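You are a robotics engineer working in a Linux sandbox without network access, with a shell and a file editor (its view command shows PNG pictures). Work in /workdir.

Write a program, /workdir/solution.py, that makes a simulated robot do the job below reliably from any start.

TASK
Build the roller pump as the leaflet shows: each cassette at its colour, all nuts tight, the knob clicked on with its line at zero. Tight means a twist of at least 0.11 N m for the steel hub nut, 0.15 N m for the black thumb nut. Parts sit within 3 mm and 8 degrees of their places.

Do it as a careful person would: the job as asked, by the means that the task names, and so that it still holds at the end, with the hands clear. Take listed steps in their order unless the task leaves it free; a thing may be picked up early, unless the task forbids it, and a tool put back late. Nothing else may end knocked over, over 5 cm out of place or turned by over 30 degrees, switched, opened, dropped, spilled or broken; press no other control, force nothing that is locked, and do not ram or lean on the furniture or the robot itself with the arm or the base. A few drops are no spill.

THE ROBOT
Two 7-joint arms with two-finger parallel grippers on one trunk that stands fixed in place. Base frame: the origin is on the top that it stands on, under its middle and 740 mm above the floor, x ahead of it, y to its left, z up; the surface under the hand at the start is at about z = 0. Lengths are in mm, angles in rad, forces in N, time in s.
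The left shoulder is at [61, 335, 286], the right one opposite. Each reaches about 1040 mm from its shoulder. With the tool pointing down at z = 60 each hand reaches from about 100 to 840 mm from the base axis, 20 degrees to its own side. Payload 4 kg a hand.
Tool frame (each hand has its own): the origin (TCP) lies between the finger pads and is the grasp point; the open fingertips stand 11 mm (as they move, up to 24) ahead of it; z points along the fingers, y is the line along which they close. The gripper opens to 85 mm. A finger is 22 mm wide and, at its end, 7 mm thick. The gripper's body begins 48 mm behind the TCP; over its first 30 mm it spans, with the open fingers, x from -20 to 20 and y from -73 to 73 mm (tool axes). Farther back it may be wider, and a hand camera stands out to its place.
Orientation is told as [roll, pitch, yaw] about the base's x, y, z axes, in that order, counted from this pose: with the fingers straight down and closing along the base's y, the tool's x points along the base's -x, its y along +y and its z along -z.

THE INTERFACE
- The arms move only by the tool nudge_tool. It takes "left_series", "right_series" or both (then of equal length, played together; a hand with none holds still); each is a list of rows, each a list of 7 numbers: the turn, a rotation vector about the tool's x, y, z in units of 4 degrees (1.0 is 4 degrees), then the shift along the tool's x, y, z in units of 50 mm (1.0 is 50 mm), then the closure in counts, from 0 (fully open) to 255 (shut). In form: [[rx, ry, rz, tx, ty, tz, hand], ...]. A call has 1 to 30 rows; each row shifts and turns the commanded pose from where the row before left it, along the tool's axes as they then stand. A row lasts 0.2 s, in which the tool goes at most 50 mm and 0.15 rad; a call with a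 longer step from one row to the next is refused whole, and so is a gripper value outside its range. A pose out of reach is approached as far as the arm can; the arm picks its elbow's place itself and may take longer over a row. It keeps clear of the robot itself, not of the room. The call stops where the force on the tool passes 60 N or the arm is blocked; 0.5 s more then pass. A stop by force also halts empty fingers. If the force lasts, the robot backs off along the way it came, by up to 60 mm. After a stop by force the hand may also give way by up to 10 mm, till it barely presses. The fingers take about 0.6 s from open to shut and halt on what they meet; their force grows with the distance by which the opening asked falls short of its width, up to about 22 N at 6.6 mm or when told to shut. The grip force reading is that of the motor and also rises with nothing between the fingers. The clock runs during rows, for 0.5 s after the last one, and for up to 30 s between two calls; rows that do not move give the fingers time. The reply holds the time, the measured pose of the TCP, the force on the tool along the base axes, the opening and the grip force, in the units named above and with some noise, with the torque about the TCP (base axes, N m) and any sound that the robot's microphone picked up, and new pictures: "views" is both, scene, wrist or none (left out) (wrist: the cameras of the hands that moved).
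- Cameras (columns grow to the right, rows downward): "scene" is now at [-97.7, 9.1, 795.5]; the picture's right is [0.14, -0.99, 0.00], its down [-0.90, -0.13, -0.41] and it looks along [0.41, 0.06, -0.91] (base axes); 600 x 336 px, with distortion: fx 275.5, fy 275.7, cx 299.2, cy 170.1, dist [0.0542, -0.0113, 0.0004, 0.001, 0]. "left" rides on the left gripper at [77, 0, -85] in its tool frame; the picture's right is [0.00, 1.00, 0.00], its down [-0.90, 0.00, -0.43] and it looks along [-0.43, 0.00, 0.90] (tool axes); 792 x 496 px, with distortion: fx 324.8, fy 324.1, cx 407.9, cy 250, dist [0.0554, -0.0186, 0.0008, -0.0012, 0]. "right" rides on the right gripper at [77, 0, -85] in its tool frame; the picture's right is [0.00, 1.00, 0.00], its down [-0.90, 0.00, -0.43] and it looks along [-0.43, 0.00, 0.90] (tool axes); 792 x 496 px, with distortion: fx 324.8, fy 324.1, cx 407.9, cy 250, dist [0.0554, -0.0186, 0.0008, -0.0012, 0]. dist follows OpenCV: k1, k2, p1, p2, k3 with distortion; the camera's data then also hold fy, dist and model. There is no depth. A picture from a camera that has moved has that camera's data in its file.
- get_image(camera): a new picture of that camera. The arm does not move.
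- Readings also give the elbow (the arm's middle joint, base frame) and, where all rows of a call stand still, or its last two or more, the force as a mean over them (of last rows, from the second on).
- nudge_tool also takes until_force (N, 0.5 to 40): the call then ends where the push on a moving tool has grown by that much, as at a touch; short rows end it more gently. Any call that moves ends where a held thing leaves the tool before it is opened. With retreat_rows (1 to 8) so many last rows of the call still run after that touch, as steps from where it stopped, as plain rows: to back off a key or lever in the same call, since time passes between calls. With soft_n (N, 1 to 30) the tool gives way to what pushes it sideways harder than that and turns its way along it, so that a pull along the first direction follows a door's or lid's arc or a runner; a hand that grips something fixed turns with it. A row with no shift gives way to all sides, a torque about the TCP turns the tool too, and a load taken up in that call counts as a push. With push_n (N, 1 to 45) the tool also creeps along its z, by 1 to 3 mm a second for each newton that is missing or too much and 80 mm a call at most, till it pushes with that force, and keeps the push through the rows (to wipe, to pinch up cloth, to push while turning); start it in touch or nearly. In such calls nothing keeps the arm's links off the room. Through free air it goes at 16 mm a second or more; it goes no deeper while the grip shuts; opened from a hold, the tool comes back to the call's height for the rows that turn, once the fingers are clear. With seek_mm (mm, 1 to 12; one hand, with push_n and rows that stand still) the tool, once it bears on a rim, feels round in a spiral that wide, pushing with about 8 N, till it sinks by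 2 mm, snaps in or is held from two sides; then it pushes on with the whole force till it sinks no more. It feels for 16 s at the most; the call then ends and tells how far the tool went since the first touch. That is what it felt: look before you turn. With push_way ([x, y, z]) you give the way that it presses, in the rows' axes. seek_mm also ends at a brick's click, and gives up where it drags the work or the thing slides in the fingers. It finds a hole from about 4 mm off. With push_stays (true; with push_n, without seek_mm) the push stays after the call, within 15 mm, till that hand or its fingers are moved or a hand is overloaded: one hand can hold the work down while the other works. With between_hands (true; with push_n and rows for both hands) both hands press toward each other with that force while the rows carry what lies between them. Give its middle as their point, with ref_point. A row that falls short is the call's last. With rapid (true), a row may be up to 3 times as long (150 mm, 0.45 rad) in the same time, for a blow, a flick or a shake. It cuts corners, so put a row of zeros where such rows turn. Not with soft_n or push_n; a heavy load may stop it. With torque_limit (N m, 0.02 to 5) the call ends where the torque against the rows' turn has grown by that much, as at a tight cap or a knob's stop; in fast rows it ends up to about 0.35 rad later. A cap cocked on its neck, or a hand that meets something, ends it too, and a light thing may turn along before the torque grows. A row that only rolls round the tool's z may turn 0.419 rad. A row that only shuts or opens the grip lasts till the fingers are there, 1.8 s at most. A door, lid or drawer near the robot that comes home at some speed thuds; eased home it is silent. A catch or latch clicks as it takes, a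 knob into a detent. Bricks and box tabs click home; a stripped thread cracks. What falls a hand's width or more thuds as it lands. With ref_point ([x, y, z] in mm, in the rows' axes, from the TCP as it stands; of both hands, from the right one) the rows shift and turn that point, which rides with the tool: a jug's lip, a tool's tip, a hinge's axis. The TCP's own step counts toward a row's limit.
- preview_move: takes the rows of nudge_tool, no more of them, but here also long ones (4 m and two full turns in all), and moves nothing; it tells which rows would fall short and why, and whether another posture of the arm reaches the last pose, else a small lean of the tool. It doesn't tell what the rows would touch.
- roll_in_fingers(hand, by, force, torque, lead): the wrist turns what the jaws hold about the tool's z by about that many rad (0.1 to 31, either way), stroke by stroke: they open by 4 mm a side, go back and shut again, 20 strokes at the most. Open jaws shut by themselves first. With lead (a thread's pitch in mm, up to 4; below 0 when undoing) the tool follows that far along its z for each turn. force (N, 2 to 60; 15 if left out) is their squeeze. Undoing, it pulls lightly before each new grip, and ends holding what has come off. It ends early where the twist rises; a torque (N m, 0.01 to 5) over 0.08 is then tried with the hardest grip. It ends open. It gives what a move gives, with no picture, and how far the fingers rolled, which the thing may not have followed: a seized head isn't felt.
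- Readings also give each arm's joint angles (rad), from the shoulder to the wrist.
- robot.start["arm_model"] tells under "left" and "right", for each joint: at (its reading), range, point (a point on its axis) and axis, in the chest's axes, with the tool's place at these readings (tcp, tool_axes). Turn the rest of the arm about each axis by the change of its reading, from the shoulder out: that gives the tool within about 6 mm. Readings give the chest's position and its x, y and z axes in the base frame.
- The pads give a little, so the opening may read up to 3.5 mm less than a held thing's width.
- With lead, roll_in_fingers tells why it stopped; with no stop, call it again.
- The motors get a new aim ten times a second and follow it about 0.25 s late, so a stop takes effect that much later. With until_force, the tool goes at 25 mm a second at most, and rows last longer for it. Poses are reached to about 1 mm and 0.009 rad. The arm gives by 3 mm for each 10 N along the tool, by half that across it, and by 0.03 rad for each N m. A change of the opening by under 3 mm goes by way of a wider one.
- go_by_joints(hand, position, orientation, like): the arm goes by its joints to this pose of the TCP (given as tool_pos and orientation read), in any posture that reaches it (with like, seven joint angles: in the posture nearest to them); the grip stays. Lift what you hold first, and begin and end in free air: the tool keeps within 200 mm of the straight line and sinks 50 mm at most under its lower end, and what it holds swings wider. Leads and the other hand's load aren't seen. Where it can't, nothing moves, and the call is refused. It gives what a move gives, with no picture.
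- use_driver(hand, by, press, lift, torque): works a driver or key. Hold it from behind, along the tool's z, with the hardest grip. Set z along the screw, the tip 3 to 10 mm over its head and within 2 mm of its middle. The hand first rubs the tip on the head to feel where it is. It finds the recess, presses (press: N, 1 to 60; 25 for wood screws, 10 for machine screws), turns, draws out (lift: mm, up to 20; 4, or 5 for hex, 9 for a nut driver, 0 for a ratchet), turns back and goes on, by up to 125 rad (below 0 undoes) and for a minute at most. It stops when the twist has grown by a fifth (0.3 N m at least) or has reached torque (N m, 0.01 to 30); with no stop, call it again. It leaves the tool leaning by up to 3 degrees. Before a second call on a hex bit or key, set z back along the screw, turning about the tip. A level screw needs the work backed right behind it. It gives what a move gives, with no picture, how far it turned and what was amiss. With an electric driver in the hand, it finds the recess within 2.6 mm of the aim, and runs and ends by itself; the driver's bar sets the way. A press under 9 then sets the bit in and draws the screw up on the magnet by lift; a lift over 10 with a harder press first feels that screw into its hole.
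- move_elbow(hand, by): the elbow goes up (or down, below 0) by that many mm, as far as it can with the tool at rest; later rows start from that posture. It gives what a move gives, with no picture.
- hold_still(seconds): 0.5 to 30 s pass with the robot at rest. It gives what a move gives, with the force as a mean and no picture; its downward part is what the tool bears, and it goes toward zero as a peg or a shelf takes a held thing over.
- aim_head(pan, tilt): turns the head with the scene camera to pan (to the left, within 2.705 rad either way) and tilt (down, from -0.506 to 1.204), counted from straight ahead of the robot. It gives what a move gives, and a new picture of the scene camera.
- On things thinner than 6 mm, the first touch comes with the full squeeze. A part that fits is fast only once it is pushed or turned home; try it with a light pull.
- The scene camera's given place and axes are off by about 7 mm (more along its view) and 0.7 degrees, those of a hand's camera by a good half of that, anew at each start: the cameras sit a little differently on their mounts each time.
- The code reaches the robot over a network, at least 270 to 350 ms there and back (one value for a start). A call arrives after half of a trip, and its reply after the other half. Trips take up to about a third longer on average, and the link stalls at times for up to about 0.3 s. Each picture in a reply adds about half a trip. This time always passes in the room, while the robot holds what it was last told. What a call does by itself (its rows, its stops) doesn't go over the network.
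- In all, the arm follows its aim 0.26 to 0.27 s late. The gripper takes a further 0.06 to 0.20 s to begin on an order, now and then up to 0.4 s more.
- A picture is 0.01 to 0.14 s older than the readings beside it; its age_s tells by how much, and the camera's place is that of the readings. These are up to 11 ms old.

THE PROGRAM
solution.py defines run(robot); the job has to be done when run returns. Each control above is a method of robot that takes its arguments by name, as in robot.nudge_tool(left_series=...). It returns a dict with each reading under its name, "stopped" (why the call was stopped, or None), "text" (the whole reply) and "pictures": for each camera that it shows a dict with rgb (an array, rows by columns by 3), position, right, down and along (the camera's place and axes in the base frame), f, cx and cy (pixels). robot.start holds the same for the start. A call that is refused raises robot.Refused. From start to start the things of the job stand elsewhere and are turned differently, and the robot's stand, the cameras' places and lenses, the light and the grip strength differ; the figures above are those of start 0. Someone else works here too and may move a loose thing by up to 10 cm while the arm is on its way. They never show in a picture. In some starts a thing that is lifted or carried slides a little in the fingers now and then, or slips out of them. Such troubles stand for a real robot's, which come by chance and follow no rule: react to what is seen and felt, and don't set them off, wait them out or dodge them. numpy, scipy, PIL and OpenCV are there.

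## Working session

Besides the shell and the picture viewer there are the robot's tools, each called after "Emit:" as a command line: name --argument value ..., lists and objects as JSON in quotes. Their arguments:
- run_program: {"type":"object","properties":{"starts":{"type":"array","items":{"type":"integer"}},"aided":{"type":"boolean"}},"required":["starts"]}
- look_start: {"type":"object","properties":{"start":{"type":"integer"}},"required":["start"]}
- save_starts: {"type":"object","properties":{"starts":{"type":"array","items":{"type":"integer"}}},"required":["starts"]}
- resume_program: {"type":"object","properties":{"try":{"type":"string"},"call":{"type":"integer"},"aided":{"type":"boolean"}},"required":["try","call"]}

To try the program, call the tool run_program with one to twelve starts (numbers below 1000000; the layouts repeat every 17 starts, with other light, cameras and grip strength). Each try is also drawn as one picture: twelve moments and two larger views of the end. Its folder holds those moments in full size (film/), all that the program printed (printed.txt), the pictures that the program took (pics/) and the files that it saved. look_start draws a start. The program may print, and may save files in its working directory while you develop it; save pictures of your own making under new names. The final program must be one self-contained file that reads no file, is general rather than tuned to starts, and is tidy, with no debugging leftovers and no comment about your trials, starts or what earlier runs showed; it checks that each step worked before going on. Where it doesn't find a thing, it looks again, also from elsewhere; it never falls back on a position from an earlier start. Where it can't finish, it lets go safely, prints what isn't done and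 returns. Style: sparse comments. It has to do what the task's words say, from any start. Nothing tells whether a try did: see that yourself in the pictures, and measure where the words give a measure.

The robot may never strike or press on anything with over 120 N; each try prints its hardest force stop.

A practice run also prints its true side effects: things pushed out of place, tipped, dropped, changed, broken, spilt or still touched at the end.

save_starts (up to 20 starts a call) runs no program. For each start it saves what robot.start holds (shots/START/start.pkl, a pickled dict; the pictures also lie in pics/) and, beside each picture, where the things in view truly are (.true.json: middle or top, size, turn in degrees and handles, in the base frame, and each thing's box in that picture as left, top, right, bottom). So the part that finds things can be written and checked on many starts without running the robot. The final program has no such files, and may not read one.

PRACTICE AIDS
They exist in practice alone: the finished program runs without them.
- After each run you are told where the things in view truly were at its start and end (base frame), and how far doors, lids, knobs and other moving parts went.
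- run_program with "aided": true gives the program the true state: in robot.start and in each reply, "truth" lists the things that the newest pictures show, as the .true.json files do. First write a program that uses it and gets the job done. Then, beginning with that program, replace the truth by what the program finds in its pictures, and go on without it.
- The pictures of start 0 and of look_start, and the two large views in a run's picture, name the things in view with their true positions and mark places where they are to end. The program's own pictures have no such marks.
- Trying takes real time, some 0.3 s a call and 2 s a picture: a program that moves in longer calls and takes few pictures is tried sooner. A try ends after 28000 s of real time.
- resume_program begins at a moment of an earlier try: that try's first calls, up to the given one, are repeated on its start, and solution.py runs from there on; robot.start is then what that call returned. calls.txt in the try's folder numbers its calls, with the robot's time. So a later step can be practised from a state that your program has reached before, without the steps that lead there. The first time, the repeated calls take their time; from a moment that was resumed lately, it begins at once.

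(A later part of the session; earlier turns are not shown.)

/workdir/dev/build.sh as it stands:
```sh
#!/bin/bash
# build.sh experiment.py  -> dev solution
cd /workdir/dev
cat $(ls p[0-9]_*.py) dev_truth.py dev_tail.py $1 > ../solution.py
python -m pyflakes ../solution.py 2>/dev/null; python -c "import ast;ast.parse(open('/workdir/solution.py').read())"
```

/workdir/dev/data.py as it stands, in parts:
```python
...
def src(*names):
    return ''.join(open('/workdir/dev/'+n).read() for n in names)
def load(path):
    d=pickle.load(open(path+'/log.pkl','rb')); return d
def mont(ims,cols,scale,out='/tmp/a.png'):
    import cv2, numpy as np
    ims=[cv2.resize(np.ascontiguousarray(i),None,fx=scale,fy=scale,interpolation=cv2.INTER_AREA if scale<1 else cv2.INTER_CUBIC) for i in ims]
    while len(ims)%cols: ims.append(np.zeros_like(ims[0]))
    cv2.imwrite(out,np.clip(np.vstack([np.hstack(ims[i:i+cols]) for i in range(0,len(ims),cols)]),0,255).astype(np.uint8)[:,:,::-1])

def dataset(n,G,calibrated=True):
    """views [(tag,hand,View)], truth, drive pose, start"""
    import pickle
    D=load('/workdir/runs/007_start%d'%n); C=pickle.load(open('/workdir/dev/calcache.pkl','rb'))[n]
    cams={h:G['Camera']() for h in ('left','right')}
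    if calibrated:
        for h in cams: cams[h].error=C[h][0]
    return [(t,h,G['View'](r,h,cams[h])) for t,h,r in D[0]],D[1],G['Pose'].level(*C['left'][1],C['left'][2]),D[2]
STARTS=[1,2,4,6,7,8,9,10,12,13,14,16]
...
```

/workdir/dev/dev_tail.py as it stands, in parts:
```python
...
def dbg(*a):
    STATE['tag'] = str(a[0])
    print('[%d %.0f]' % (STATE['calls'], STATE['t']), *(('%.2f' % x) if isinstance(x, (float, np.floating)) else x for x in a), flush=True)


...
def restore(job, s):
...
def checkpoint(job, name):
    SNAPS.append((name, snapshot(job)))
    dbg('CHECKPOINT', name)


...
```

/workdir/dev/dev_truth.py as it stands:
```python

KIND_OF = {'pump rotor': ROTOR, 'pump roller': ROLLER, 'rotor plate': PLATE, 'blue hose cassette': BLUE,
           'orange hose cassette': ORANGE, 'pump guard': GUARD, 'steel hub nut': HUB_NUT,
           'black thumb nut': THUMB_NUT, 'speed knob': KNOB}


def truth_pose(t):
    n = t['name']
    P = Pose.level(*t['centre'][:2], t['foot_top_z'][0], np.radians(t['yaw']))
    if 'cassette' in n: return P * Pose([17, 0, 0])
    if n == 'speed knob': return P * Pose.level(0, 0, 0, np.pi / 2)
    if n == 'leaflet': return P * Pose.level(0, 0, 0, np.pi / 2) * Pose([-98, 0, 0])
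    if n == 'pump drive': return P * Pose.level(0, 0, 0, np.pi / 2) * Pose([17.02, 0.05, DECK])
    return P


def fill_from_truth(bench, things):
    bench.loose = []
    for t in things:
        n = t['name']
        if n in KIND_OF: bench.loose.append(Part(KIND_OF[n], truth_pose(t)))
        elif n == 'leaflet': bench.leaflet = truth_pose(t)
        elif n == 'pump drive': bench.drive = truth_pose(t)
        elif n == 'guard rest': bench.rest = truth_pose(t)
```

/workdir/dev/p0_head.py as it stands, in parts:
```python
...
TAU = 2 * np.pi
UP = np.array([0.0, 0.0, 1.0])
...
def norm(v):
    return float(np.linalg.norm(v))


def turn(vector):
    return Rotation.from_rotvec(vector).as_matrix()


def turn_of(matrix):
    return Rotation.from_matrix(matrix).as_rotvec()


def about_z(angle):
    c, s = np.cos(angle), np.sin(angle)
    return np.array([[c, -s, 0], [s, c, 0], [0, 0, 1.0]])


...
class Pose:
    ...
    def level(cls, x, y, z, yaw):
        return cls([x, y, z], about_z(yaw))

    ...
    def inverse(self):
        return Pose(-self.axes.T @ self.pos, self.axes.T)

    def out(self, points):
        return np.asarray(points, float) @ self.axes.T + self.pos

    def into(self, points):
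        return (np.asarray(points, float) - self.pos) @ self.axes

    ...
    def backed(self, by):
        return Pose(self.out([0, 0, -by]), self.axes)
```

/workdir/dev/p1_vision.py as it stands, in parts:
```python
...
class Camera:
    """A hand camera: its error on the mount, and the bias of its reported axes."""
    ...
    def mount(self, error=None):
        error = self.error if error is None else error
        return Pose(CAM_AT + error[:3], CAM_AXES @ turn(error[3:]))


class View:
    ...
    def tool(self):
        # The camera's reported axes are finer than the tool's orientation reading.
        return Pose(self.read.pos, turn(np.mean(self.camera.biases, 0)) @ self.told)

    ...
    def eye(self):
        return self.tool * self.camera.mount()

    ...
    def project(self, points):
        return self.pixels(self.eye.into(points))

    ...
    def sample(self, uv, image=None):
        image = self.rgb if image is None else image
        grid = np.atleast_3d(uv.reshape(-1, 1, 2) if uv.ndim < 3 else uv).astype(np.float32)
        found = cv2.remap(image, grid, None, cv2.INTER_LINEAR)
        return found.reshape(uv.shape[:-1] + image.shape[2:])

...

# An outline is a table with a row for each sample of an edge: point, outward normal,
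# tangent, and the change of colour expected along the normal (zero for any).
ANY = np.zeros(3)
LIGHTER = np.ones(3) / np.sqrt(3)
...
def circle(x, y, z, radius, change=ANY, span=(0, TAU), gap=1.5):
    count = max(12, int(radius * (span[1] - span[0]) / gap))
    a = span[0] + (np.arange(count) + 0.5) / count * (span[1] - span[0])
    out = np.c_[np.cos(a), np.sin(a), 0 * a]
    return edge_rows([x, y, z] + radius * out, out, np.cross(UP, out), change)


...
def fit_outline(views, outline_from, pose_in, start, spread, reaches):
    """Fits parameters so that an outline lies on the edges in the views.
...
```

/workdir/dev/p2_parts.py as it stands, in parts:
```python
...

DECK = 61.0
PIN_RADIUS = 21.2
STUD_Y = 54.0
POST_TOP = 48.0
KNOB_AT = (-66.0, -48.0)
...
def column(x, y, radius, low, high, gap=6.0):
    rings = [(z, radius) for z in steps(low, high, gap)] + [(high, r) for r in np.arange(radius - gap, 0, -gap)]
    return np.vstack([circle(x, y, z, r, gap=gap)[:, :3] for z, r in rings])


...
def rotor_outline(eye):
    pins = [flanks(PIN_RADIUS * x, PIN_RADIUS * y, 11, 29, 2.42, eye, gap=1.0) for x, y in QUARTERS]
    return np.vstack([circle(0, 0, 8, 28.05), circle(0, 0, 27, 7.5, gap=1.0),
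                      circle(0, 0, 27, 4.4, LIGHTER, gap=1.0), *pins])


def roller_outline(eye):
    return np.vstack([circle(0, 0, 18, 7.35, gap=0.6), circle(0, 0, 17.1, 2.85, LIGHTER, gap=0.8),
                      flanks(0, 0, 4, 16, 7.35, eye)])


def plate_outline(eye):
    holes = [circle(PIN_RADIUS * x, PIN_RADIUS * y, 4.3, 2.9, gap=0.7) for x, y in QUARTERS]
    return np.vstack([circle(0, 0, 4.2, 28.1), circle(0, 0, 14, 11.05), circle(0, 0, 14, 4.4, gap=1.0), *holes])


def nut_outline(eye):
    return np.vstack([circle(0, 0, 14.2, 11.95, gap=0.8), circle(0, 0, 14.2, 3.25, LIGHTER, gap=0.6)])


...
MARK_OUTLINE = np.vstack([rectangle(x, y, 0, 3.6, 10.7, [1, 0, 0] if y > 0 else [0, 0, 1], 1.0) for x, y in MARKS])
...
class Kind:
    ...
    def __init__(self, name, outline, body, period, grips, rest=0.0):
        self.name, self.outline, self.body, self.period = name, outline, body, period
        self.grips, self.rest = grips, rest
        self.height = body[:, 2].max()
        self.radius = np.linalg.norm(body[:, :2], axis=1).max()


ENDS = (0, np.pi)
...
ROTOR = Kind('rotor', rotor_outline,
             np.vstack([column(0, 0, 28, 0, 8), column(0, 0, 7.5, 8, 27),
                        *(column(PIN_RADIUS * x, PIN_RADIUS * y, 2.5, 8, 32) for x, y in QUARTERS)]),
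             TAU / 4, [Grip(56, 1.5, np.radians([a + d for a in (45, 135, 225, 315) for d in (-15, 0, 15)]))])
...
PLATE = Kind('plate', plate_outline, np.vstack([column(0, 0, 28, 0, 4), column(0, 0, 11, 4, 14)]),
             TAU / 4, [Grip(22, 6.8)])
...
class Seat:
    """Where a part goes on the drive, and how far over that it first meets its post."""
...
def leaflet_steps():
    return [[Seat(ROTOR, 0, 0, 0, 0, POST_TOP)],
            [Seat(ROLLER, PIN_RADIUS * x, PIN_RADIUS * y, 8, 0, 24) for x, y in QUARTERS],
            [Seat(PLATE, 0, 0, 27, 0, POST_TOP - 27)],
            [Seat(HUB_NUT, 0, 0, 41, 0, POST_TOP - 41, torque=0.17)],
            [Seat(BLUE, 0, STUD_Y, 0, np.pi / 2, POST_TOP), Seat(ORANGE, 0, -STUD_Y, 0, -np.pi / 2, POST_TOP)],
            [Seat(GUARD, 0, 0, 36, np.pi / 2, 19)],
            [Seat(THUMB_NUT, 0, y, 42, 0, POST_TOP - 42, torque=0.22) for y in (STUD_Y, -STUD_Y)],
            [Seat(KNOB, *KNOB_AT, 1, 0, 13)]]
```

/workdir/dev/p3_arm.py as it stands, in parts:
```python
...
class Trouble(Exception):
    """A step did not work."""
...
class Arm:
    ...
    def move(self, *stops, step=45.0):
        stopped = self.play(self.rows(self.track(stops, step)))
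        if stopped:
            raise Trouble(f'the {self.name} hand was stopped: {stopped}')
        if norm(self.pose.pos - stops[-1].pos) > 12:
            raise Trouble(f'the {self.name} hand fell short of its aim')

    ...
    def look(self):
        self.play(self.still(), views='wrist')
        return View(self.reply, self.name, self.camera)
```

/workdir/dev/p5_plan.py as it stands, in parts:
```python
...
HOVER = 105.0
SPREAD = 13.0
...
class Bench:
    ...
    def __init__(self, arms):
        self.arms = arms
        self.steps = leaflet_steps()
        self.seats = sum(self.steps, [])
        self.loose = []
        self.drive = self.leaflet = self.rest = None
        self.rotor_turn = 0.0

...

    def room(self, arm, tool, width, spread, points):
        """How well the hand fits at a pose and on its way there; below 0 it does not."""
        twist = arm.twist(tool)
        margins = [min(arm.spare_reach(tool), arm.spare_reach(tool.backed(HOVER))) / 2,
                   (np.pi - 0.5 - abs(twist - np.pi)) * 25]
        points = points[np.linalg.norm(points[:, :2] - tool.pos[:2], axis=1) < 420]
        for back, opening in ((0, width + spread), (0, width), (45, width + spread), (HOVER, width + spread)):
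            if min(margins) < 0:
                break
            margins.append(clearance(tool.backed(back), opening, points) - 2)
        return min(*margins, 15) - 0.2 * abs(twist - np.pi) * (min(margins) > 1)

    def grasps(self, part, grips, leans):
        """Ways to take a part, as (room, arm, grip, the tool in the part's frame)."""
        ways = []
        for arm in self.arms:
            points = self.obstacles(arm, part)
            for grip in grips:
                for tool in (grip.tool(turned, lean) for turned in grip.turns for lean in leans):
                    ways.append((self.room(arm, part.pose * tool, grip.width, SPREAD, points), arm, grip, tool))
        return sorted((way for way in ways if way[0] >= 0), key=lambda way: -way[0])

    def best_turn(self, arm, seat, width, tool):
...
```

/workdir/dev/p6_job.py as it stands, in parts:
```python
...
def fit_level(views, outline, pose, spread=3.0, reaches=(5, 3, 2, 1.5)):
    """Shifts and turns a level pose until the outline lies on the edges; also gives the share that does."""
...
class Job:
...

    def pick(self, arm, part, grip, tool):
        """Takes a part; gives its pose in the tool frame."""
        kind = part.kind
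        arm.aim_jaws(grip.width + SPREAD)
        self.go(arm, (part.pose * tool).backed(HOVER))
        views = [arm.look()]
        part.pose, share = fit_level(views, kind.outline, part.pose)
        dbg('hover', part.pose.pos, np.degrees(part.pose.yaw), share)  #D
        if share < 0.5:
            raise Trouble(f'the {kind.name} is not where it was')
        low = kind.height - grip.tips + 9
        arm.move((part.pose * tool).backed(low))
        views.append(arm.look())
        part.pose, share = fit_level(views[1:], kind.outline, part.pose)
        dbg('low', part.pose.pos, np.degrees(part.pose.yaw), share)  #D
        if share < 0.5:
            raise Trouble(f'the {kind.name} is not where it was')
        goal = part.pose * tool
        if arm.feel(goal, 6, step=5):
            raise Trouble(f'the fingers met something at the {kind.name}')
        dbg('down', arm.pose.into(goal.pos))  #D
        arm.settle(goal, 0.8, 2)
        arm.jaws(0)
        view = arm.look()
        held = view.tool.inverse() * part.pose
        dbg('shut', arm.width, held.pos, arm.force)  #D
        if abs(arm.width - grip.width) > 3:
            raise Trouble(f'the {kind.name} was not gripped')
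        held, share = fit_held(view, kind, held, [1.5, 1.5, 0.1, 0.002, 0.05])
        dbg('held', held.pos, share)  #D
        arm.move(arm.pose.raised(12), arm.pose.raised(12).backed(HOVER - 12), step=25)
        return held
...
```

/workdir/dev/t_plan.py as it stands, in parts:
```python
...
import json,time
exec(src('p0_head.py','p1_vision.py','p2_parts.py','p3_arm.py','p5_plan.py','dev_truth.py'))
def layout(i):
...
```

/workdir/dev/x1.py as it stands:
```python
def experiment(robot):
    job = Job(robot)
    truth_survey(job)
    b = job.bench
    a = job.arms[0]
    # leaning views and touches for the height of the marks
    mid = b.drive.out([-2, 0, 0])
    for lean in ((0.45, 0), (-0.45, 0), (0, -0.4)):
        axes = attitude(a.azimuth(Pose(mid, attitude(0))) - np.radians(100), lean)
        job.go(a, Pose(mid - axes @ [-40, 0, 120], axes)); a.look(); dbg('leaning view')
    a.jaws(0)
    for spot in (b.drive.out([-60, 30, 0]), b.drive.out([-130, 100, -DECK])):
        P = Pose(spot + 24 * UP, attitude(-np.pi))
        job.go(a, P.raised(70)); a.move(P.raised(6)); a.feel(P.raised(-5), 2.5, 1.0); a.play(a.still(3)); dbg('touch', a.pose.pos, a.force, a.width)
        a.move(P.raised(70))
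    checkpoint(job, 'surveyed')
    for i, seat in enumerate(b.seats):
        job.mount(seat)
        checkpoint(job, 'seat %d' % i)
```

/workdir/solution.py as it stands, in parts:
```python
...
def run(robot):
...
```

```bash
cd /workdir; cut -c1-220 runs/008_start0/printed.txt | head -75; tail -5 runs/008_start0/calls.txt | cut -c1-200; cd dev; cat >> data.py <<'E'

def log(run):
    import cv2
    L,S=pickle.load(open(glob.glob('/workdir/runs/%s*/log.pkl'%run)[0],'rb'))
    for n,name,kw,r in L:
        for h,p in (r.get('pictures') or {}).items():
            p['rgb']=cv2.imdecode(p['rgb'],1)
    return L,S
def pics(L): return {n:(h,r) for n,name,kw,r in L for h in (r.get('pictures') or {})}
E
python - <<'E'
from data import *
L,S=log('008'); P=pics(L); print(list(P))
ks=[k for k in P if k>45]
ims=[P[k][1]['pictures'][P[k][0]]['rgb'][120:460,238:578] for k in ks[2:7]+ks[9:14]+ks[-7:]]
mont(ims,6,0.9)
E
```

```text
   <21 move_elbow> right hand out of reach, approached as far as the arm can: row 1
[22 55] calibrated right [-3.07 -0.44  6.   -0.01 -0.   -0.01  0.04 -0.03 -0.  ] 0.97 [340.06   0.02  61.  ]
[29 75] calibrated left [-2.1   0.24  1.26 -0.    0.    0.   -0.13  0.02  0.  ] 0.99 [339.93   0.03  61.  ]
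[31 78] leaning view
[33 82] leaning view
   <35 move_elbow> left hand out of reach, approached as far as the arm can: row 1
[36 88] leaning view
   <40 nudge_tool> stopped in row 9 (left hand): the force on the tool changed by as much as was asked; the commanded pose now lies on the row's line, as far along as the tool got
[41 97] touch [280.6  30.2  83.9] [-0.04  0.21  0.37] 0.10
   <45 nudge_tool> stopped in row 8 (left hand): the force on the tool changed by as much as was asked; the commanded pose now lies on the row's line, as far along as the tool got
[46 105] touch [211.2  99.2  23.7] [ 0.03 -0.01  0.25] 0.10
[47 106] CHECKPOINT surveyed
[48 106] plan rotor [334. 426.   0.] left 14.78 184.33 True
[50 110] hover [333.43 425.69   0.  ] -30.29 0.94
[52 113] low [333.16 425.73   0.  ] -30.43 0.92
[53 116] down [ 0.27  0.35 -0.78]
[55 119] shut 56.00 [-0.23  0.18 20.9 ] [ 0.14  0.27 -0.05]
[55 119] held [-1.98  0.07 20.85] 0.85
[58 126] in hand [ 0.5   0.05 -0.52] [0.   0.   0.01] 0.85
[58 126] in hand, z kept [ 0.    0.03 -0.01] 0.79
[58 126] drive [-0.19 -0.08  0.  ] -0.03 0.79
[59 128] above [ 0.81  0.37 58.96]
[60 129] above [ 1.01  0.27 51.16]
[65 134] settled [ 0.21 -0.03 51.16] [ 0. -0.  0.]
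   <66 nudge_tool> stopped in row 7 (left hand): the force on the tool changed by as much as was asked; the commanded pose now lies on the row's line, as far along as the tool got
[66 136] felt True [-0.19  0.37 36.26] [ 0.1  0.2 -0.2]
   <67 nudge_tool> the left tool went since the first touch: [-0.6, 0.8, -28.0] | stopped in row 2 (left hand): it sank and bears again, or is held from two sides; the commanded pose is now the measured one
[67 141] sought [-0.89  1.27 -0.24] [-1.61  1.44  2.77]
[68 144] pushed [-0.79  1.17 -0.24] [-1.17  1.66  6.86]
[72 149] CHECKPOINT seat 0
[73 149] plan roller [329. 203.   0.] left 10.33 178.74 True
[75 154] hover [328.52 203.3    0.  ] 66.00 0.96
[77 157] low [328.28 203.46   0.  ] 66.00 0.86
[78 159] down [1.21 0.05 1.16]
[81 162] shut 14.90 [ 0.06 -0.42 29.2 ] [-0.26  0.51  0.28]
[81 162] held [ 0.37 -0.06 29.21] 0.72
[84 168] in hand [-0.01  0.17  0.41] [-0.    0.02 -0.  ] 0.80
[84 168] in hand, z kept [-0.05  0.09  0.  ] 0.73
[84 168] drive [-0.08 -0.16  0.  ] -0.01 0.95
[84 168] rotor [-0.16 -0.21  0.  ] 0.52 0.71
[85 170] above [ 1.32  0.32 35.09]
[86 171] above [ 0.12  0.12 27.09]
[87 172] settled [ 0.12 -0.08 27.29] [0. 0. 0.]
   <88 nudge_tool> stopped in row 11 (left hand): the force on the tool changed by as much as was asked; the commanded pose now lies on the row's line, as far along as the tool got
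[88 175] felt True [-0.28  0.42  0.79] [0.2 0.4 0.3]
[89 178] pushed [-0.08  0.22  0.59] [-1.35  1.74  7.77]
[93 183] CHECKPOINT seat 1
[95 187] plan roller [132. 201.   0.] right 8.77 200.29 True
[97 194] hover [131.71 200.42   0.  ] -133.00 0.97
[99 197] low [131.83 200.1    0.  ] -133.00 0.84
[100 199] down [-2.16 -1.32 -0.93]
[103 202] shut 14.80 [-0.38 -0.34 29.6 ] [ 0.31 -0.04 -0.02]
[103 202] held [-0.4  0.3 29.6] 0.73
[106 208] in hand [-0.01 -0.02  0.28] [ 0.    0.01 -0.  ] 0.81
[106 208] in hand, z kept [ 0.13 -0.01  0.  ] 0.80
[106 208] drive [0.55 0.03 0.  ] 0.01 1.00
[106 208] rotor [-0.11 -0.75  0.  ] 0.39 0.62
[107 209] above [-0.25  0.61 36.69]
[108 210] above [-0.95 -0.19 27.39]
[111 214] settled [ 0.05  0.11 27.69] [-0.   -0.   -0.01]
   <112 nudge_tool> stopped in row 11 (right hand): the force on the tool changed by as much as was asked; the commanded pose now lies on the row's line, as far along as the tool got
[112 217] felt True [0.35 0.41 0.99] [-0.7 -0.7  0.3]
[113 219] pushed [0.45 0.41 0.89] [-1.4  -1.98  7.76]
[117 225] CHECKPOINT seat 2
[118 225] plan roller [285. 273.   0.] right 8.09 182.55 True
[120 229] hover [285.03 273.07   0.  ] -23.00 0.94
[122 232] low [285.06 272.65   0.  ] -23.00 0.84
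[123 234] down [ 0.78  0.93 -0.33]
[127 238] shut 14.70 [ 0.08  0.09 29.1 ] [ 0.18  0.12 -0.07]
[127 238] held [-0.16  0.34 29.1 ] 0.75
[130 244] in hand [-0.1   0.02  0.03] [ 0.  0. -0.] 0.71
[130 244] in hand, z kept [-0.11  0.02  0.  ] 0.69
[130 244] drive [-0.34  0.02  0.  ] -0.02 1.00
[130 244] rotor [-0.19  0.2   0.  ] -0.55 0.76
[131 246] above [-1.07  0.15 37.6 ]
145 267.0 s preview_move
146 270.9 s nudge_tool
147 272.7 s nudge_tool
148 274.1 s nudge_tool
149 275.2 s nudge_tool
[2, 4, 6, 8, 10, 12, 14, 17, 19, 22, 25, 27, 29, 31, 33, 36, 50, 52, 55, 58, 65, 69, 72, 75, 77, 81, 84, 87, 90, 93, 97, 99, 103, 106, 111, 114, 117, 120, 122, 127, 130, 137, 140, 143, 147, 149]
```

View /tmp/a.png

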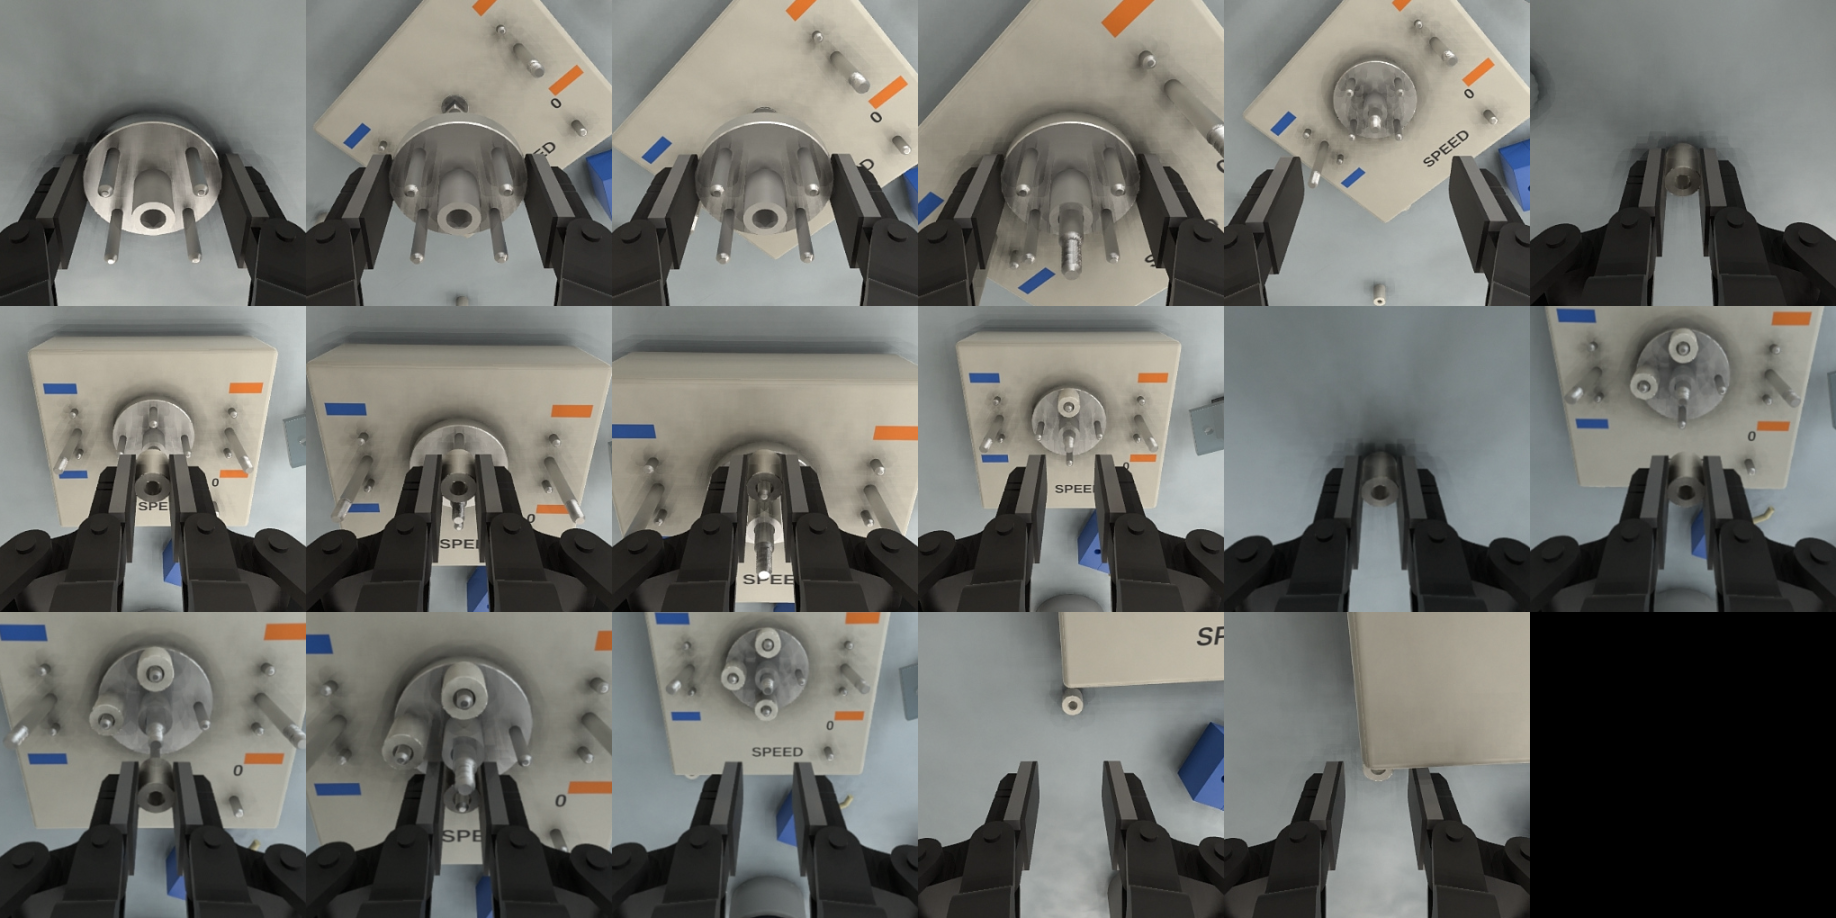

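```bash
cd /workdir/dev
cat > m6.py <<'E'
from data import *
exec(src('p0_head.py','p1_vision.py','p2_parts.py'))
np.set_printoptions(precision=3,suppress=True,linewidth=200)
L,S=log('008'); P=pics(L)
cams={h:Camera() for h in('left','right')}
V={n:View(r,h,cams[h]) for n,(h,r) in P.items()}
cam=cams['left']
for ks in ([25,27,29],[2,4,6,25,27,29],[2,4,6,25,27,29,31,33,36],[2,4,6,25,27,29,31,33,36,72,93]):
  for zs in (1e-4,3):
    pose_in=lambda x,v:(v.tool*cam.mount(x[:6])).inverse()*Pose.level(x[6],x[7],60+x[9],x[8])
    x,sh=fit_outline([V[k] for k in ks],lambda e:MARK_OUTLINE,pose_in,[-2,0,2,0,0,0,340,0,0,0],[6]*3+[.02]*3+[5,5,.03,zs],[8,4,3,2,2,1.5]); print(ks,x,sh)
for k in (25,27,29,31,33,36,72,93):
    print(k,V[k].tool.pos,V[k].read.pos-V[k].tool.pos,turn_of(V[k].read.axes@V[k].tool.axes.T),P[k][1]['pictures']['left']['position']-(V[k].tool*Camera().mount()).pos)
E
python m6.py
```

```text
[25, 27, 29] [ -2.077   0.23    2.558  -0.003   0.002   0.004 339.96   -0.043  -0.001   0.   ] 0.9775561592206393
[25, 27, 29] [ -2.077   0.234   2.155  -0.003   0.002   0.004 339.96   -0.041  -0.001   0.402] 0.9775561592206393
[2, 4, 6, 25, 27, 29] [ -2.099   0.258   2.266  -0.003   0.002   0.004 339.943   0.018  -0.      0.   ] 0.9871836365219939
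[2, 4, 6, 25, 27, 29] [ -2.103   0.26    1.5    -0.003   0.002   0.004 339.943   0.02   -0.      0.766] 0.9871808965670786
[2, 4, 6, 25, 27, 29, 31, 33, 36] [ -2.085   0.265   2.304  -0.003   0.002   0.004 339.944   0.014  -0.      0.   ] 0.9810045481683933
[2, 4, 6, 25, 27, 29, 31, 33, 36] [ -2.125   0.287   2.126  -0.003   0.002   0.004 339.938   0.008  -0.      0.194] 0.9810050149264511
[2, 4, 6, 25, 27, 29, 31, 33, 36, 72, 93] [ -1.992   0.168   2.365  -0.003   0.002   0.004 339.951   0.094  -0.      0.   ] 0.9851303238891496
[2, 4, 6, 25, 27, 29, 31, 33, 36, 72, 93] [ -2.03    0.191   2.193  -0.003   0.002   0.004 339.945   0.088  -0.      0.183] 0.9851165107331972
25 [318.8 -37.2 158. ] [0. 0. 0.] [ 0.    -0.001 -0.   ] [-0.564  1.532  0.274]
27 [372.4 -18.9 151.8] [0. 0. 0.] [ 0.001  0.    -0.   ] [-0.613  1.455  0.303]
29 [358.5  35.7 152.7] [0. 0. 0.] [ 0.001  0.001 -0.001] [-0.601  1.286  0.148]
31 [372.2 -34.6 178.2] [0. 0. 0.] [-0. -0.  0.] [-0.689  1.503  0.239]
33 [373.1  70.1 159. ] [0. 0. 0.] [-0. -0.  0.] [-0.464  1.096  0.482]
36 [323.4  20.6 187.3] [0. 0. 0.] [-0.001 -0.    -0.   ] [-0.729  1.15   0.168]
72 [340.4  -0.9 168.2] [0. 0. 0.] [ 0.    -0.     0.001] [-0.419  1.387  0.31 ]
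93 [359.8  -0.7 185.7] [0. 0. 0.] [-0.001 -0.001 -0.001] [-0.713  1.312  0.183]
```

```bash
cd /workdir/dev; sed -i 's/^DECK = 61.0/DECK = 60.2/' p2_parts.py; cat > m7.py <<'E'
from data import *
exec(src('p0_head.py','p1_vision.py','p2_parts.py','dev_truth.py'))
np.set_printoptions(precision=2,suppress=True,linewidth=200)
subs={'pump rotor':dict(disc=(8,28.05,ANY),hub=(27,7.5,ANY),bore=(27,4.4,LIGHTER)),
 'pump roller':dict(top=(18,7.35,ANY),bore=(17.1,2.85,LIGHTER)),
 'rotor plate':dict(disc=(4.2,28.1,ANY),boss=(14,11.05,ANY),bore=(14,4.4,ANY)),
 'steel hub nut':dict(top=(14.2,11.95,ANY),bore=(14.2,3.25,LIGHTER)),
 'black thumb nut':dict(top=(14.2,11.95,ANY),bore=(14.2,3.25,LIGHTER)),
 'speed knob':dict(top=(17.7,12,ANY)),
 'blue hose cassette':dict(bore=(35.6,3.7,LIGHTER),all=None),'orange hose cassette':dict(bore=(35.6,3.7,LIGHTER),all=None),'pump guard':dict(all=None)}
res={}
for n in STARTS:
    V,T,drive,_=dataset(n,globals())
    for c in {v.camera for _,_,v in V}: c.error=c.error-[0,0,.2,0,0,0]
    for t in T:
        if t['name'] not in subs: continue
        P=truth_pose(t); k=KIND_OF[t['name']]
        W=[v for _,_,v in V if v.sample(v.project([P.pos]),v.clear)[0]>.9 and norm(v.eye.pos-P.pos)<500]
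        if len(W)<2: continue
        for name,s in subs[t['name']].items():
            ol=(lambda e:circle(0,0,s[0],s[1],s[2],gap=.6)) if s else k.outline
            pi=lambda x,v:v.eye.inverse()*P*Pose([x[0],x[1],x[3]],about_z(x[4])@np.diag([1+x[2],1+x[2],1]))
            x,sh=fit_outline(W,ol,pi,[0]*5,[.4,.4,.1,2,.01],[2,1.5,1.5])
            if sh>.6: res.setdefault((t['name'],name,s and s[:2]),[]).append([x[0],x[1],(s[1] if s else 1)*(1+x[2]),(s[0] if s else 0)+x[3],sh])
for k,v in res.items(): print(k,len(v),np.median(v,0),np.std(v,0))
L,S=log('008'); P=pics(L); cam=Camera(); cam.error=np.array([ -2.1,0.27,2.13,-0.003,0.002,0.004])
ims=[]
for n in (55,58):
    v=View(P[n][1],'left',cam); ims.append(v.rgb[230:420,313:503])
ims.append(View(P[84][1],'left',cam).rgb[150:340,313:503])
mont(ims,3,3.3)
E
python m7.py
```

```text
('pump rotor', 'disc', (8, 28.05)) 12 [-0.15  0.11 28.09  8.22  0.93] [0.23 0.27 0.07 0.39 0.07]
('pump rotor', 'hub', (27, 7.5)) 11 [-0.1   0.07  7.54 27.45  0.98] [0.2  0.28 0.05 0.32 0.08]
('pump rotor', 'bore', (27, 4.4)) 11 [-0.1   0.11  3.92 27.6   1.  ] [0.15 0.24 0.15 0.28 0.  ]
('pump roller', 'top', (18, 7.35)) 48 [ 0.04  0.06  7.53 17.67  0.99] [0.23 0.29 0.1  0.26 0.02]
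('pump roller', 'bore', (17.1, 2.85)) 48 [ 0.01 -0.02  2.6  17.39  1.  ] [0.21 0.26 0.09 0.26 0.03]
('rotor plate', 'disc', (4.2, 28.1)) 12 [-0.23  0.08 27.84  4.06  0.93] [0.32 0.36 0.11 0.34 0.03]
('rotor plate', 'boss', (14, 11.05)) 12 [-0.14  0.17 10.98 13.7   0.92] [0.3  0.26 0.05 0.16 0.07]
('rotor plate', 'bore', (14, 4.4)) 12 [-0.14  0.02  4.04 13.89  0.96] [0.27 0.17 0.23 0.31 0.08]
('blue hose cassette', 'bore', (35.6, 3.7)) 12 [ 0.06 -0.08  3.41 35.89  0.99] [0.26 0.2  0.15 0.28 0.02]
('blue hose cassette', 'all', None) 12 [ 0.06 -0.17  0.99  0.36  0.93] [0.28 0.27 0.   0.28 0.03]
('pump guard', 'all', None) 12 [ 0.16  0.02  1.   -0.01  0.86] [0.18 0.25 0.   0.17 0.05]
('steel hub nut', 'top', (14.2, 11.95)) 12 [-0.03 -0.22 12.11 13.35  0.86] [0.26 0.28 0.15 0.37 0.05]
('steel hub nut', 'bore', (14.2, 3.25)) 12 [ 0.06 -0.21  2.97 13.98  1.  ] [0.27 0.19 0.15 0.25 0.05]
('black thumb nut', 'top', (14.2, 11.95)) 24 [ 0.05 -0.04 11.93 13.67  0.86] [0.26 0.26 0.18 0.35 0.04]
('black thumb nut', 'bore', (14.2, 3.25)) 24 [-0.02 -0.03  2.74 14.08  1.  ] [0.19 0.18 0.14 0.22 0.03]
('speed knob', 'top', (17.7, 12)) 12 [ 0.1   0.05 12.12 17.75  0.77] [0.32 0.3  0.23 0.42 0.06]
('orange hose cassette', 'bore', (35.6, 3.7)) 10 [ 0.03 -0.07  3.27 35.92  1.  ] [0.19 0.09 0.15 0.47 0.04]
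('orange hose cassette', 'all', None) 10 [-0.16 -0.04  1.    0.38  0.88] [0.35 0.16 0.01 0.49 0.08]
```

View /tmp/a.png

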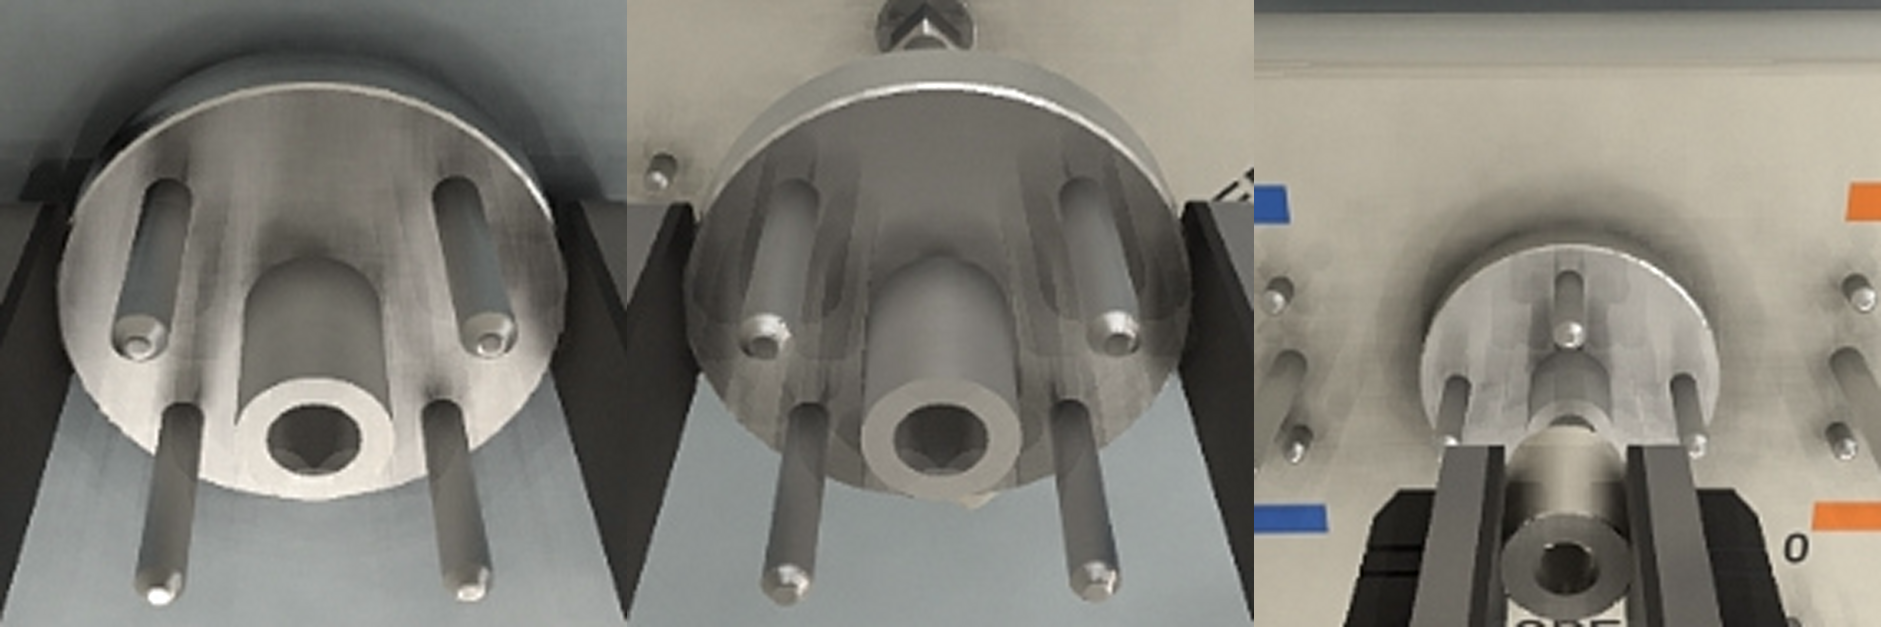

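```bash
cd /workdir/dev; python - <<'E'
s=open('p2_parts.py').read()
s=s.replace("POST_TOP = 48.0","POST_TOP = 48.6")
s=s.replace("circle(0, 0, 8, 28.05), circle(0, 0, 27, 7.5, gap=1.0),","circle(0, 0, 8, 28.05, gap=2.5), circle(0, 0, 27.5, 7.5, gap=0.8),").replace("circle(0, 0, 27, 4.4, LIGHTER, gap=1.0)","circle(0, 0, 27.5, 4.3, LIGHTER, gap=0.7)").replace("column(0, 0, 7.5, 8, 27)","column(0, 0, 7.5, 8, 27.5)")
s=s.replace("circle(0, 0, 18, 7.35, gap=0.6), circle(0, 0, 17.1, 2.85,","circle(0, 0, 17.8, 7.4, gap=0.6), circle(0, 0, 17.2, 2.8,").replace("4, 16, 7.35","8, 16, 7.4")
s=s.replace("y, 4.3, 2.9, gap=0.7)","y, 4.0, 2.9, gap=0.7)").replace("circle(0, 0, 4.2, 28.1), circle(0, 0, 14, 11.05), circle(0, 0, 14, 4.4, gap=1.0)","circle(0, 0, 4, 28.05), circle(0, 0, 13.8, 11.05), circle(0, 0, 13.9, 4.35, gap=1.0)")
s=s.replace("circle(0, 0, 14.2, 11.95, gap=0.8), circle(0, 0, 14.2, 3.25,","circle(0, 0, 13.7, 11.95, gap=0.8), circle(0, 0, 14, 3.2,")
s=s.replace("35.6","36")
s=s.replace("Seat(ROTOR, 0, 0, 0, 0, POST_TOP)","Seat(ROTOR, 0, 0, 0.6, 0, POST_TOP - 0.6)").replace("y, 8, 0, 24)","y, 9.4, 0, 23.4)").replace("Seat(PLATE, 0, 0, 27, 0, POST_TOP - 27)","Seat(PLATE, 0, 0, 28.2, 0, POST_TOP - 28.2)").replace("41, 0, POST_TOP - 41","42.2, 0, POST_TOP - 42.2")
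open('p2_parts.py','w').write(s)

s=open('p1_vision.py').read()
s=s.replace('''# An outline is a table''','''def hidden(eye, points, boxes):
    """Which points lie in or behind one of the boxes, each a pose and a half size."""
    behind = np.zeros(len(points), bool)
    for pose, half in boxes:
        start = pose.into(eye)
        rays = pose.into(points) - start + 1e-9
        one, two = (-np.array(half) - start) / rays, (half - start) / rays
        enter, leave = np.minimum(one, two).max(1), np.maximum(one, two).min(1)
        behind |= (enter < leave) & (leave > 0) & (enter < 1)
    return behind


# An outline is a table''')
open('p1_vision.py','w').write(s)

s=open('p5_plan.py').read()
s=s.replace('''    def room(self,''','''    def screens(self):
        """Boxes round the big things that can hide a part."""
        boxes = [(Pose([0, 0, 22]), [50, 50, 24]), (Pose([-10, 0, 105]), [92, 26, 20]),
                 (Pose([-35, 0, 370]), [40, 24, 330])]
        boxes += [(Pose([*arm.shoulder[:2], 170]) * Pose.level(0, 0, 0, yaw), [47, 28, 175])
                  for arm in self.arms for yaw in (0, TAU / 6, TAU / 3)]
        if self.drive:
            boxes.append((self.drive * Pose([-17, 0, -30]), [76, 81, 31]))
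        if self.leaflet:
            boxes += [(self.leaflet * Pose([80, 0, 131], turn([0, np.pi / 6, 0])), [6, 213, 158]),
                      (self.leaflet * Pose([98, 0, 10]), [100, 213, 14])]
        return boxes

    def blind(self, arm, part, tool):
        """The share of the part's top that the camera cannot see from this pose."""
        eye = (tool * arm.camera.mount()).pos
        return hidden(eye, part.pose.out(part.kind.top), self.screens()).mean()

    def room(self,''')
s=s.replace('''                    ways.append((self.room(arm, part.pose * tool, grip.width, SPREAD, points), arm, grip, tool))
        return sorted((way for way in ways if way[0] >= 0), key=lambda way: -way[0])
''','''                    goal = part.pose * tool
                    room = self.room(arm, goal, grip.width, SPREAD, points)
                    if room >= 0:
                        blind = sum(self.blind(arm, part, goal.backed(back)) for back in (20, HOVER))
                        ways.append((room - 4 * blind, arm, grip, tool))
        return sorted(ways, key=lambda way: -way[0])
''')
open('p5_plan.py','w').write(s)
s=open('p2_parts.py').read()
s=s.replace('''        self.radius = np.linalg.norm(body[:, :2], axis=1).max()
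''','''        self.radius = np.linalg.norm(body[:, :2], axis=1).max()
        self.top = outline(1e4 * UP)[::6, :3]
''')
open('p2_parts.py','w').write(s)

s=open('p6_job.py').read()
a=s.index("        views = [arm.look()]\n        part.pose, share"); b=s.index("        goal = part.pose * tool\n        if arm.feel")
s=s[:a]+'''        self.sight(arm, part)
        arm.move((part.pose * tool).backed(kind.height - grip.tips + 9))
        self.sight(arm, part)
'''+s[b:]
s=s.replace('''    def pick(self''','''    def sight(self, arm, part):
        """Corrects the pose of a part on the table by a new picture."""
        view, screens = arm.look(), self.bench.screens()
        if self.bench.blind(arm, part, view.tool) > 0.5:
            return

        def outline(eye):
            edges = part.kind.outline(eye)
            return edges[~hidden(view.eye.pos, part.pose.out(edges[:, :3]), screens)]

        pose, share = fit_level([view], outline, part.pose)
        dbg('sight', pose.pos, np.degrees(pose.yaw), share)  #D
        if share < 0.5:
            raise Trouble(f'the {part.kind.name} is not where it was')
        part.pose = pose

    def pick(self''')
open('p6_job.py','w').write(s)
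E
cat >> dev_tail.py <<'E'

def resume(robot, run, name):
    import glob
    snaps = dict(pickle.load(open(glob.glob('/workdir/runs/%s*/log.pkl' % run)[0], 'rb'))[1])
    job = Job.__new__(Job)
    if 'arm_model' not in robot.start:
        robot.start = {**robot.start, 'arm_model': pickle.load(open('/workdir/shots/0/start.pkl', 'rb'))['arm_model']}
    job.__init__(robot)
    restore(job, snaps[name])
    return job

E
cat > x2.py <<'E'
def experiment(robot):
    job = resume(robot, '008', 'seat 3')
    b = job.bench
    b.drive.pos[2] = DECK
    for a in job.arms: a.camera.error[2] += 0.8
    for i, seat in enumerate(b.seats):
        if seat.filled: continue
        job.mount(seat)
        checkpoint(job, 'seat %d' % i)
E
./build.sh x1.py;  python mock.py 0 | grep -E "plan|way|TWIST|Error|Trouble|cpu|line"; ./build.sh x2.py
```

```text
[46 93] plan rotor [334. 426.   0.] left 14.78 184.33 True
[66 125] plan roller [329. 203.   0.] left 10.56 178.74 True
[87 156] plan roller [132. 201.   0.] right 8.77 200.29 True
[107 186] plan roller [285. 273.   0.] right 8.08 182.55 True
[128 217] plan roller [223.  76.   0.] left 1.93 305.68 True
[148 250] plan plate [485. 399.   0.] left 12.85 170.24 True
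[168 281] plan hub nut [390. 249.   0.] left 14.34 182.22 True
[190 314] plan blue cassette [168.64 -31.35   0.  ] right 13.76 183.06 True
[211 348] plan orange cassette [  96.65 -193.36    0.  ] left 12.42 70.69 True
[232 386] plan guard [ 325. -185.   13.] right 14.75 280.71 True
[252 418] plan thumb nut [ 347. -297.    0.] right 14.79 179.58 True
[273 450] plan thumb nut [ 439. -360.    0.] right 14.33 187.49 True
[295 482] plan knob [507. 288.   0.] left 13.93 130.64 True
cpu 14.636523008346558
```

Emit:
resume_program --try "008_start0" --call 143 --aided true

```text
start 0: the program ran to its end; ended at 1175 s after 229 calls; force stops 0; side effects: none; picture: runs/009_start0/film.png
truly, at the start (base frame, mm): pump rotor middle [334.0, 426.0, 16.0], turned -30.0 degrees; pump roller middle [223.0, 76.0, 9.0], turned -108.0 degrees; pump roller middle [132.0, 201.0, 9.0], turned -133.0 degrees; pump roller middle [329.0, 203.0, 9.0], turned 66.0 degrees; pump roller middle [285.0, 273.0, 9.0], turned -23.0 degrees; rotor plate middle [485.0, 399.0, 7.0], turned 79.0 degrees; blue hose cassette middle [162.0, -47.0, 18.0], turned 67.0 degrees; orange hose cassette middle [81.0, -200.0, 18.0], turned 23.0 degrees; pump guard middle [325.0, -185.0, 16.0], turned -72.0 degrees; steel hub nut middle [390.0, 249.0, 7.0], turned 104.0 degrees; black thumb nut middle [347.0, -297.0, 7.0], turned -173.0 degrees; black thumb nut middle [439.0, -360.0, 7.0], turned -42.0 degrees; speed knob middle [507.0, 288.0, 9.0], turned -46.0 degrees; pump drive middle [323.0, 0.0, 54.0], turned -90.0 degrees; leaflet middle [566.0, -59.0, 133.0], turned -94.0 degrees; guard rest middle [325.0, -185.0, 7.0], turned -72.0 degrees
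truly, at the end (base frame, mm): pump rotor middle [340.0, -1.0, 77.0], turned -90.0 degrees; pump roller middle [361.0, -1.0, 79.0], turned 90.0 degrees; rotor plate middle [340.0, -1.0, 96.0], turned 1.0 degrees; blue hose cassette middle [340.0, 36.0, 78.0], turned 90.0 degrees; orange hose cassette middle [340.0, -37.0, 78.0], turned -89.0 degrees; pump guard middle [340.0, 0.0, 99.0], turned 90.0 degrees; steel hub nut middle [340.0, 0.0, 110.0], turned 169.0 degrees; black thumb nut middle [340.0, 54.0, 109.0], turned -38.0 degrees; black thumb nut middle [340.0, -54.0, 109.0], turned 77.0 degrees; speed knob middle [274.0, -49.0, 71.0], turned -90.0 degrees; pump drive middle [323.0, 0.0, 54.0], turned -90.0 degrees; guard rest middle [325.0, -185.0, 7.0], turned -72.0 degrees; leaflet middle [566.0, -59.0, 133.0], turned -94.0 degrees
ers rolled: 9.495 | strokes: 6 | stopped: the twist at the wrist rose to the torque asked for
[315 911] rolled [ 0.09  0.2  -2.41] [ 0.   -0.01  0.3 ] 37.40
[318 916] CHECKPOINT seat 10
[319 916] plan thumb nut [ 439. -360.    0.] right 14.33 187.49 True
[321 922] sight [ 438.62 -359.66    0.  ] -42.00 0.84
[323 924] sight [ 438.49 -359.87    0.  ] -42.00 0.74
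[324 926] down [-0.55  0.81 -0.88]
[327 930] shut 25.40 [ 0.05 -0.28 27.3 ] [0.15 0.33 0.  ]
[327 930] held [-0.51  0.15 27.29] 0.83
[330 936] in hand [-0.03 -0.05  0.16] [0.   0.01 0.  ] 0.91
[330 936] in hand, z kept [ 0.01 -0.03  0.  ] 0.93
[330 936] drive [-0.07  0.2   0.  ] 0.05 0.52
[331 937] above [-0.03  0.07 17.8 ]
[332 938] above [-1.43 -0.53 10.2 ]
[335 942] settled [-0.03 -0.43  9.3 ] [0.   0.   0.01]
   <336 nudge_tool> stopped in row 3 (right hand): the force on the tool changed by as much as was asked; the commanded pose now lies on the row's line, as far along as the tool got
[336 943] felt True [-0.23 -0.53  4.7 ] [-0.4  0.1  0.2]
[338 948] started [-0.13 -0.63  4.2 ] [-2.4 -1.3  4. ]
   <339 roll_in_fingers> fingers rolled: 12.497 | strokes: 6
[339 1008] rolled [ 0.07 -0.73  1.  ] [-0.1   0.    0.13] 37.70
   <341 roll_in_fingers> fingers rolled: 12.497 | strokes: 6
[341 1069] rolled [-0.23 -0.43 -1.1 ] [ 0.01 -0.02 -0.09] 37.70
   <343 roll_in_fingers> fingers rolled: 9.477 | strokes: 6 | stopped: the twist at the wrist rose to the torque asked for
[343 1127] rolled [-0.23 -0.43 -2.6 ] [-0.01  0.13 -0.2 ] 37.70
[346 1132] CHECKPOINT seat 11
[348 1136] plan knob [507. 288.   0.] left 13.93 130.64 True
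[350 1140] sight [506.99 287.45   0.  ] 43.94 0.86
[352 1143] sight [507.19 287.41   0.  ] 43.52 0.89
[353 1145] down [-0.78  2.7  -1.13]
[356 1148] shut 25.90 [ 0.16  0.39 27.9 ] [-0.27  0.16 -0.08]
[356 1148] held [ 0.04  0.19 27.91] 0.96
[359 1155] in hand [-0.09 -0.02  0.47] [0.   0.02 0.01] 0.91
[359 1155] in hand, z kept [0.18 0.02 0.  ] 0.84
[359 1155] drive [-0.06 -0.39  0.  ] -0.06 0.70
[360 1157] above [ 1.68 -0.11 24.98]
[361 1158] above [-0.22 -0.71 15.28]
[366 1163] settled [-0.52  0.29 15.48] [-0.  0.  0.]
   <367 nudge_tool> heard: snap | stopped in row 7 (left hand): the force on the tool changed by as much as was asked; the commanded pose now lies on the row's line, as far along as the tool got
[367 1166] felt True [-0.02 -0.21 -0.12] [-0.4 -1.2 -3. ]
[368 1168] pushed [ 0.68 -0.21 -5.42] [-2.9   4.99 15.56]
   <370 nudge_tool> heard: pop
[372 1175] CHECKPOINT seat 12
```

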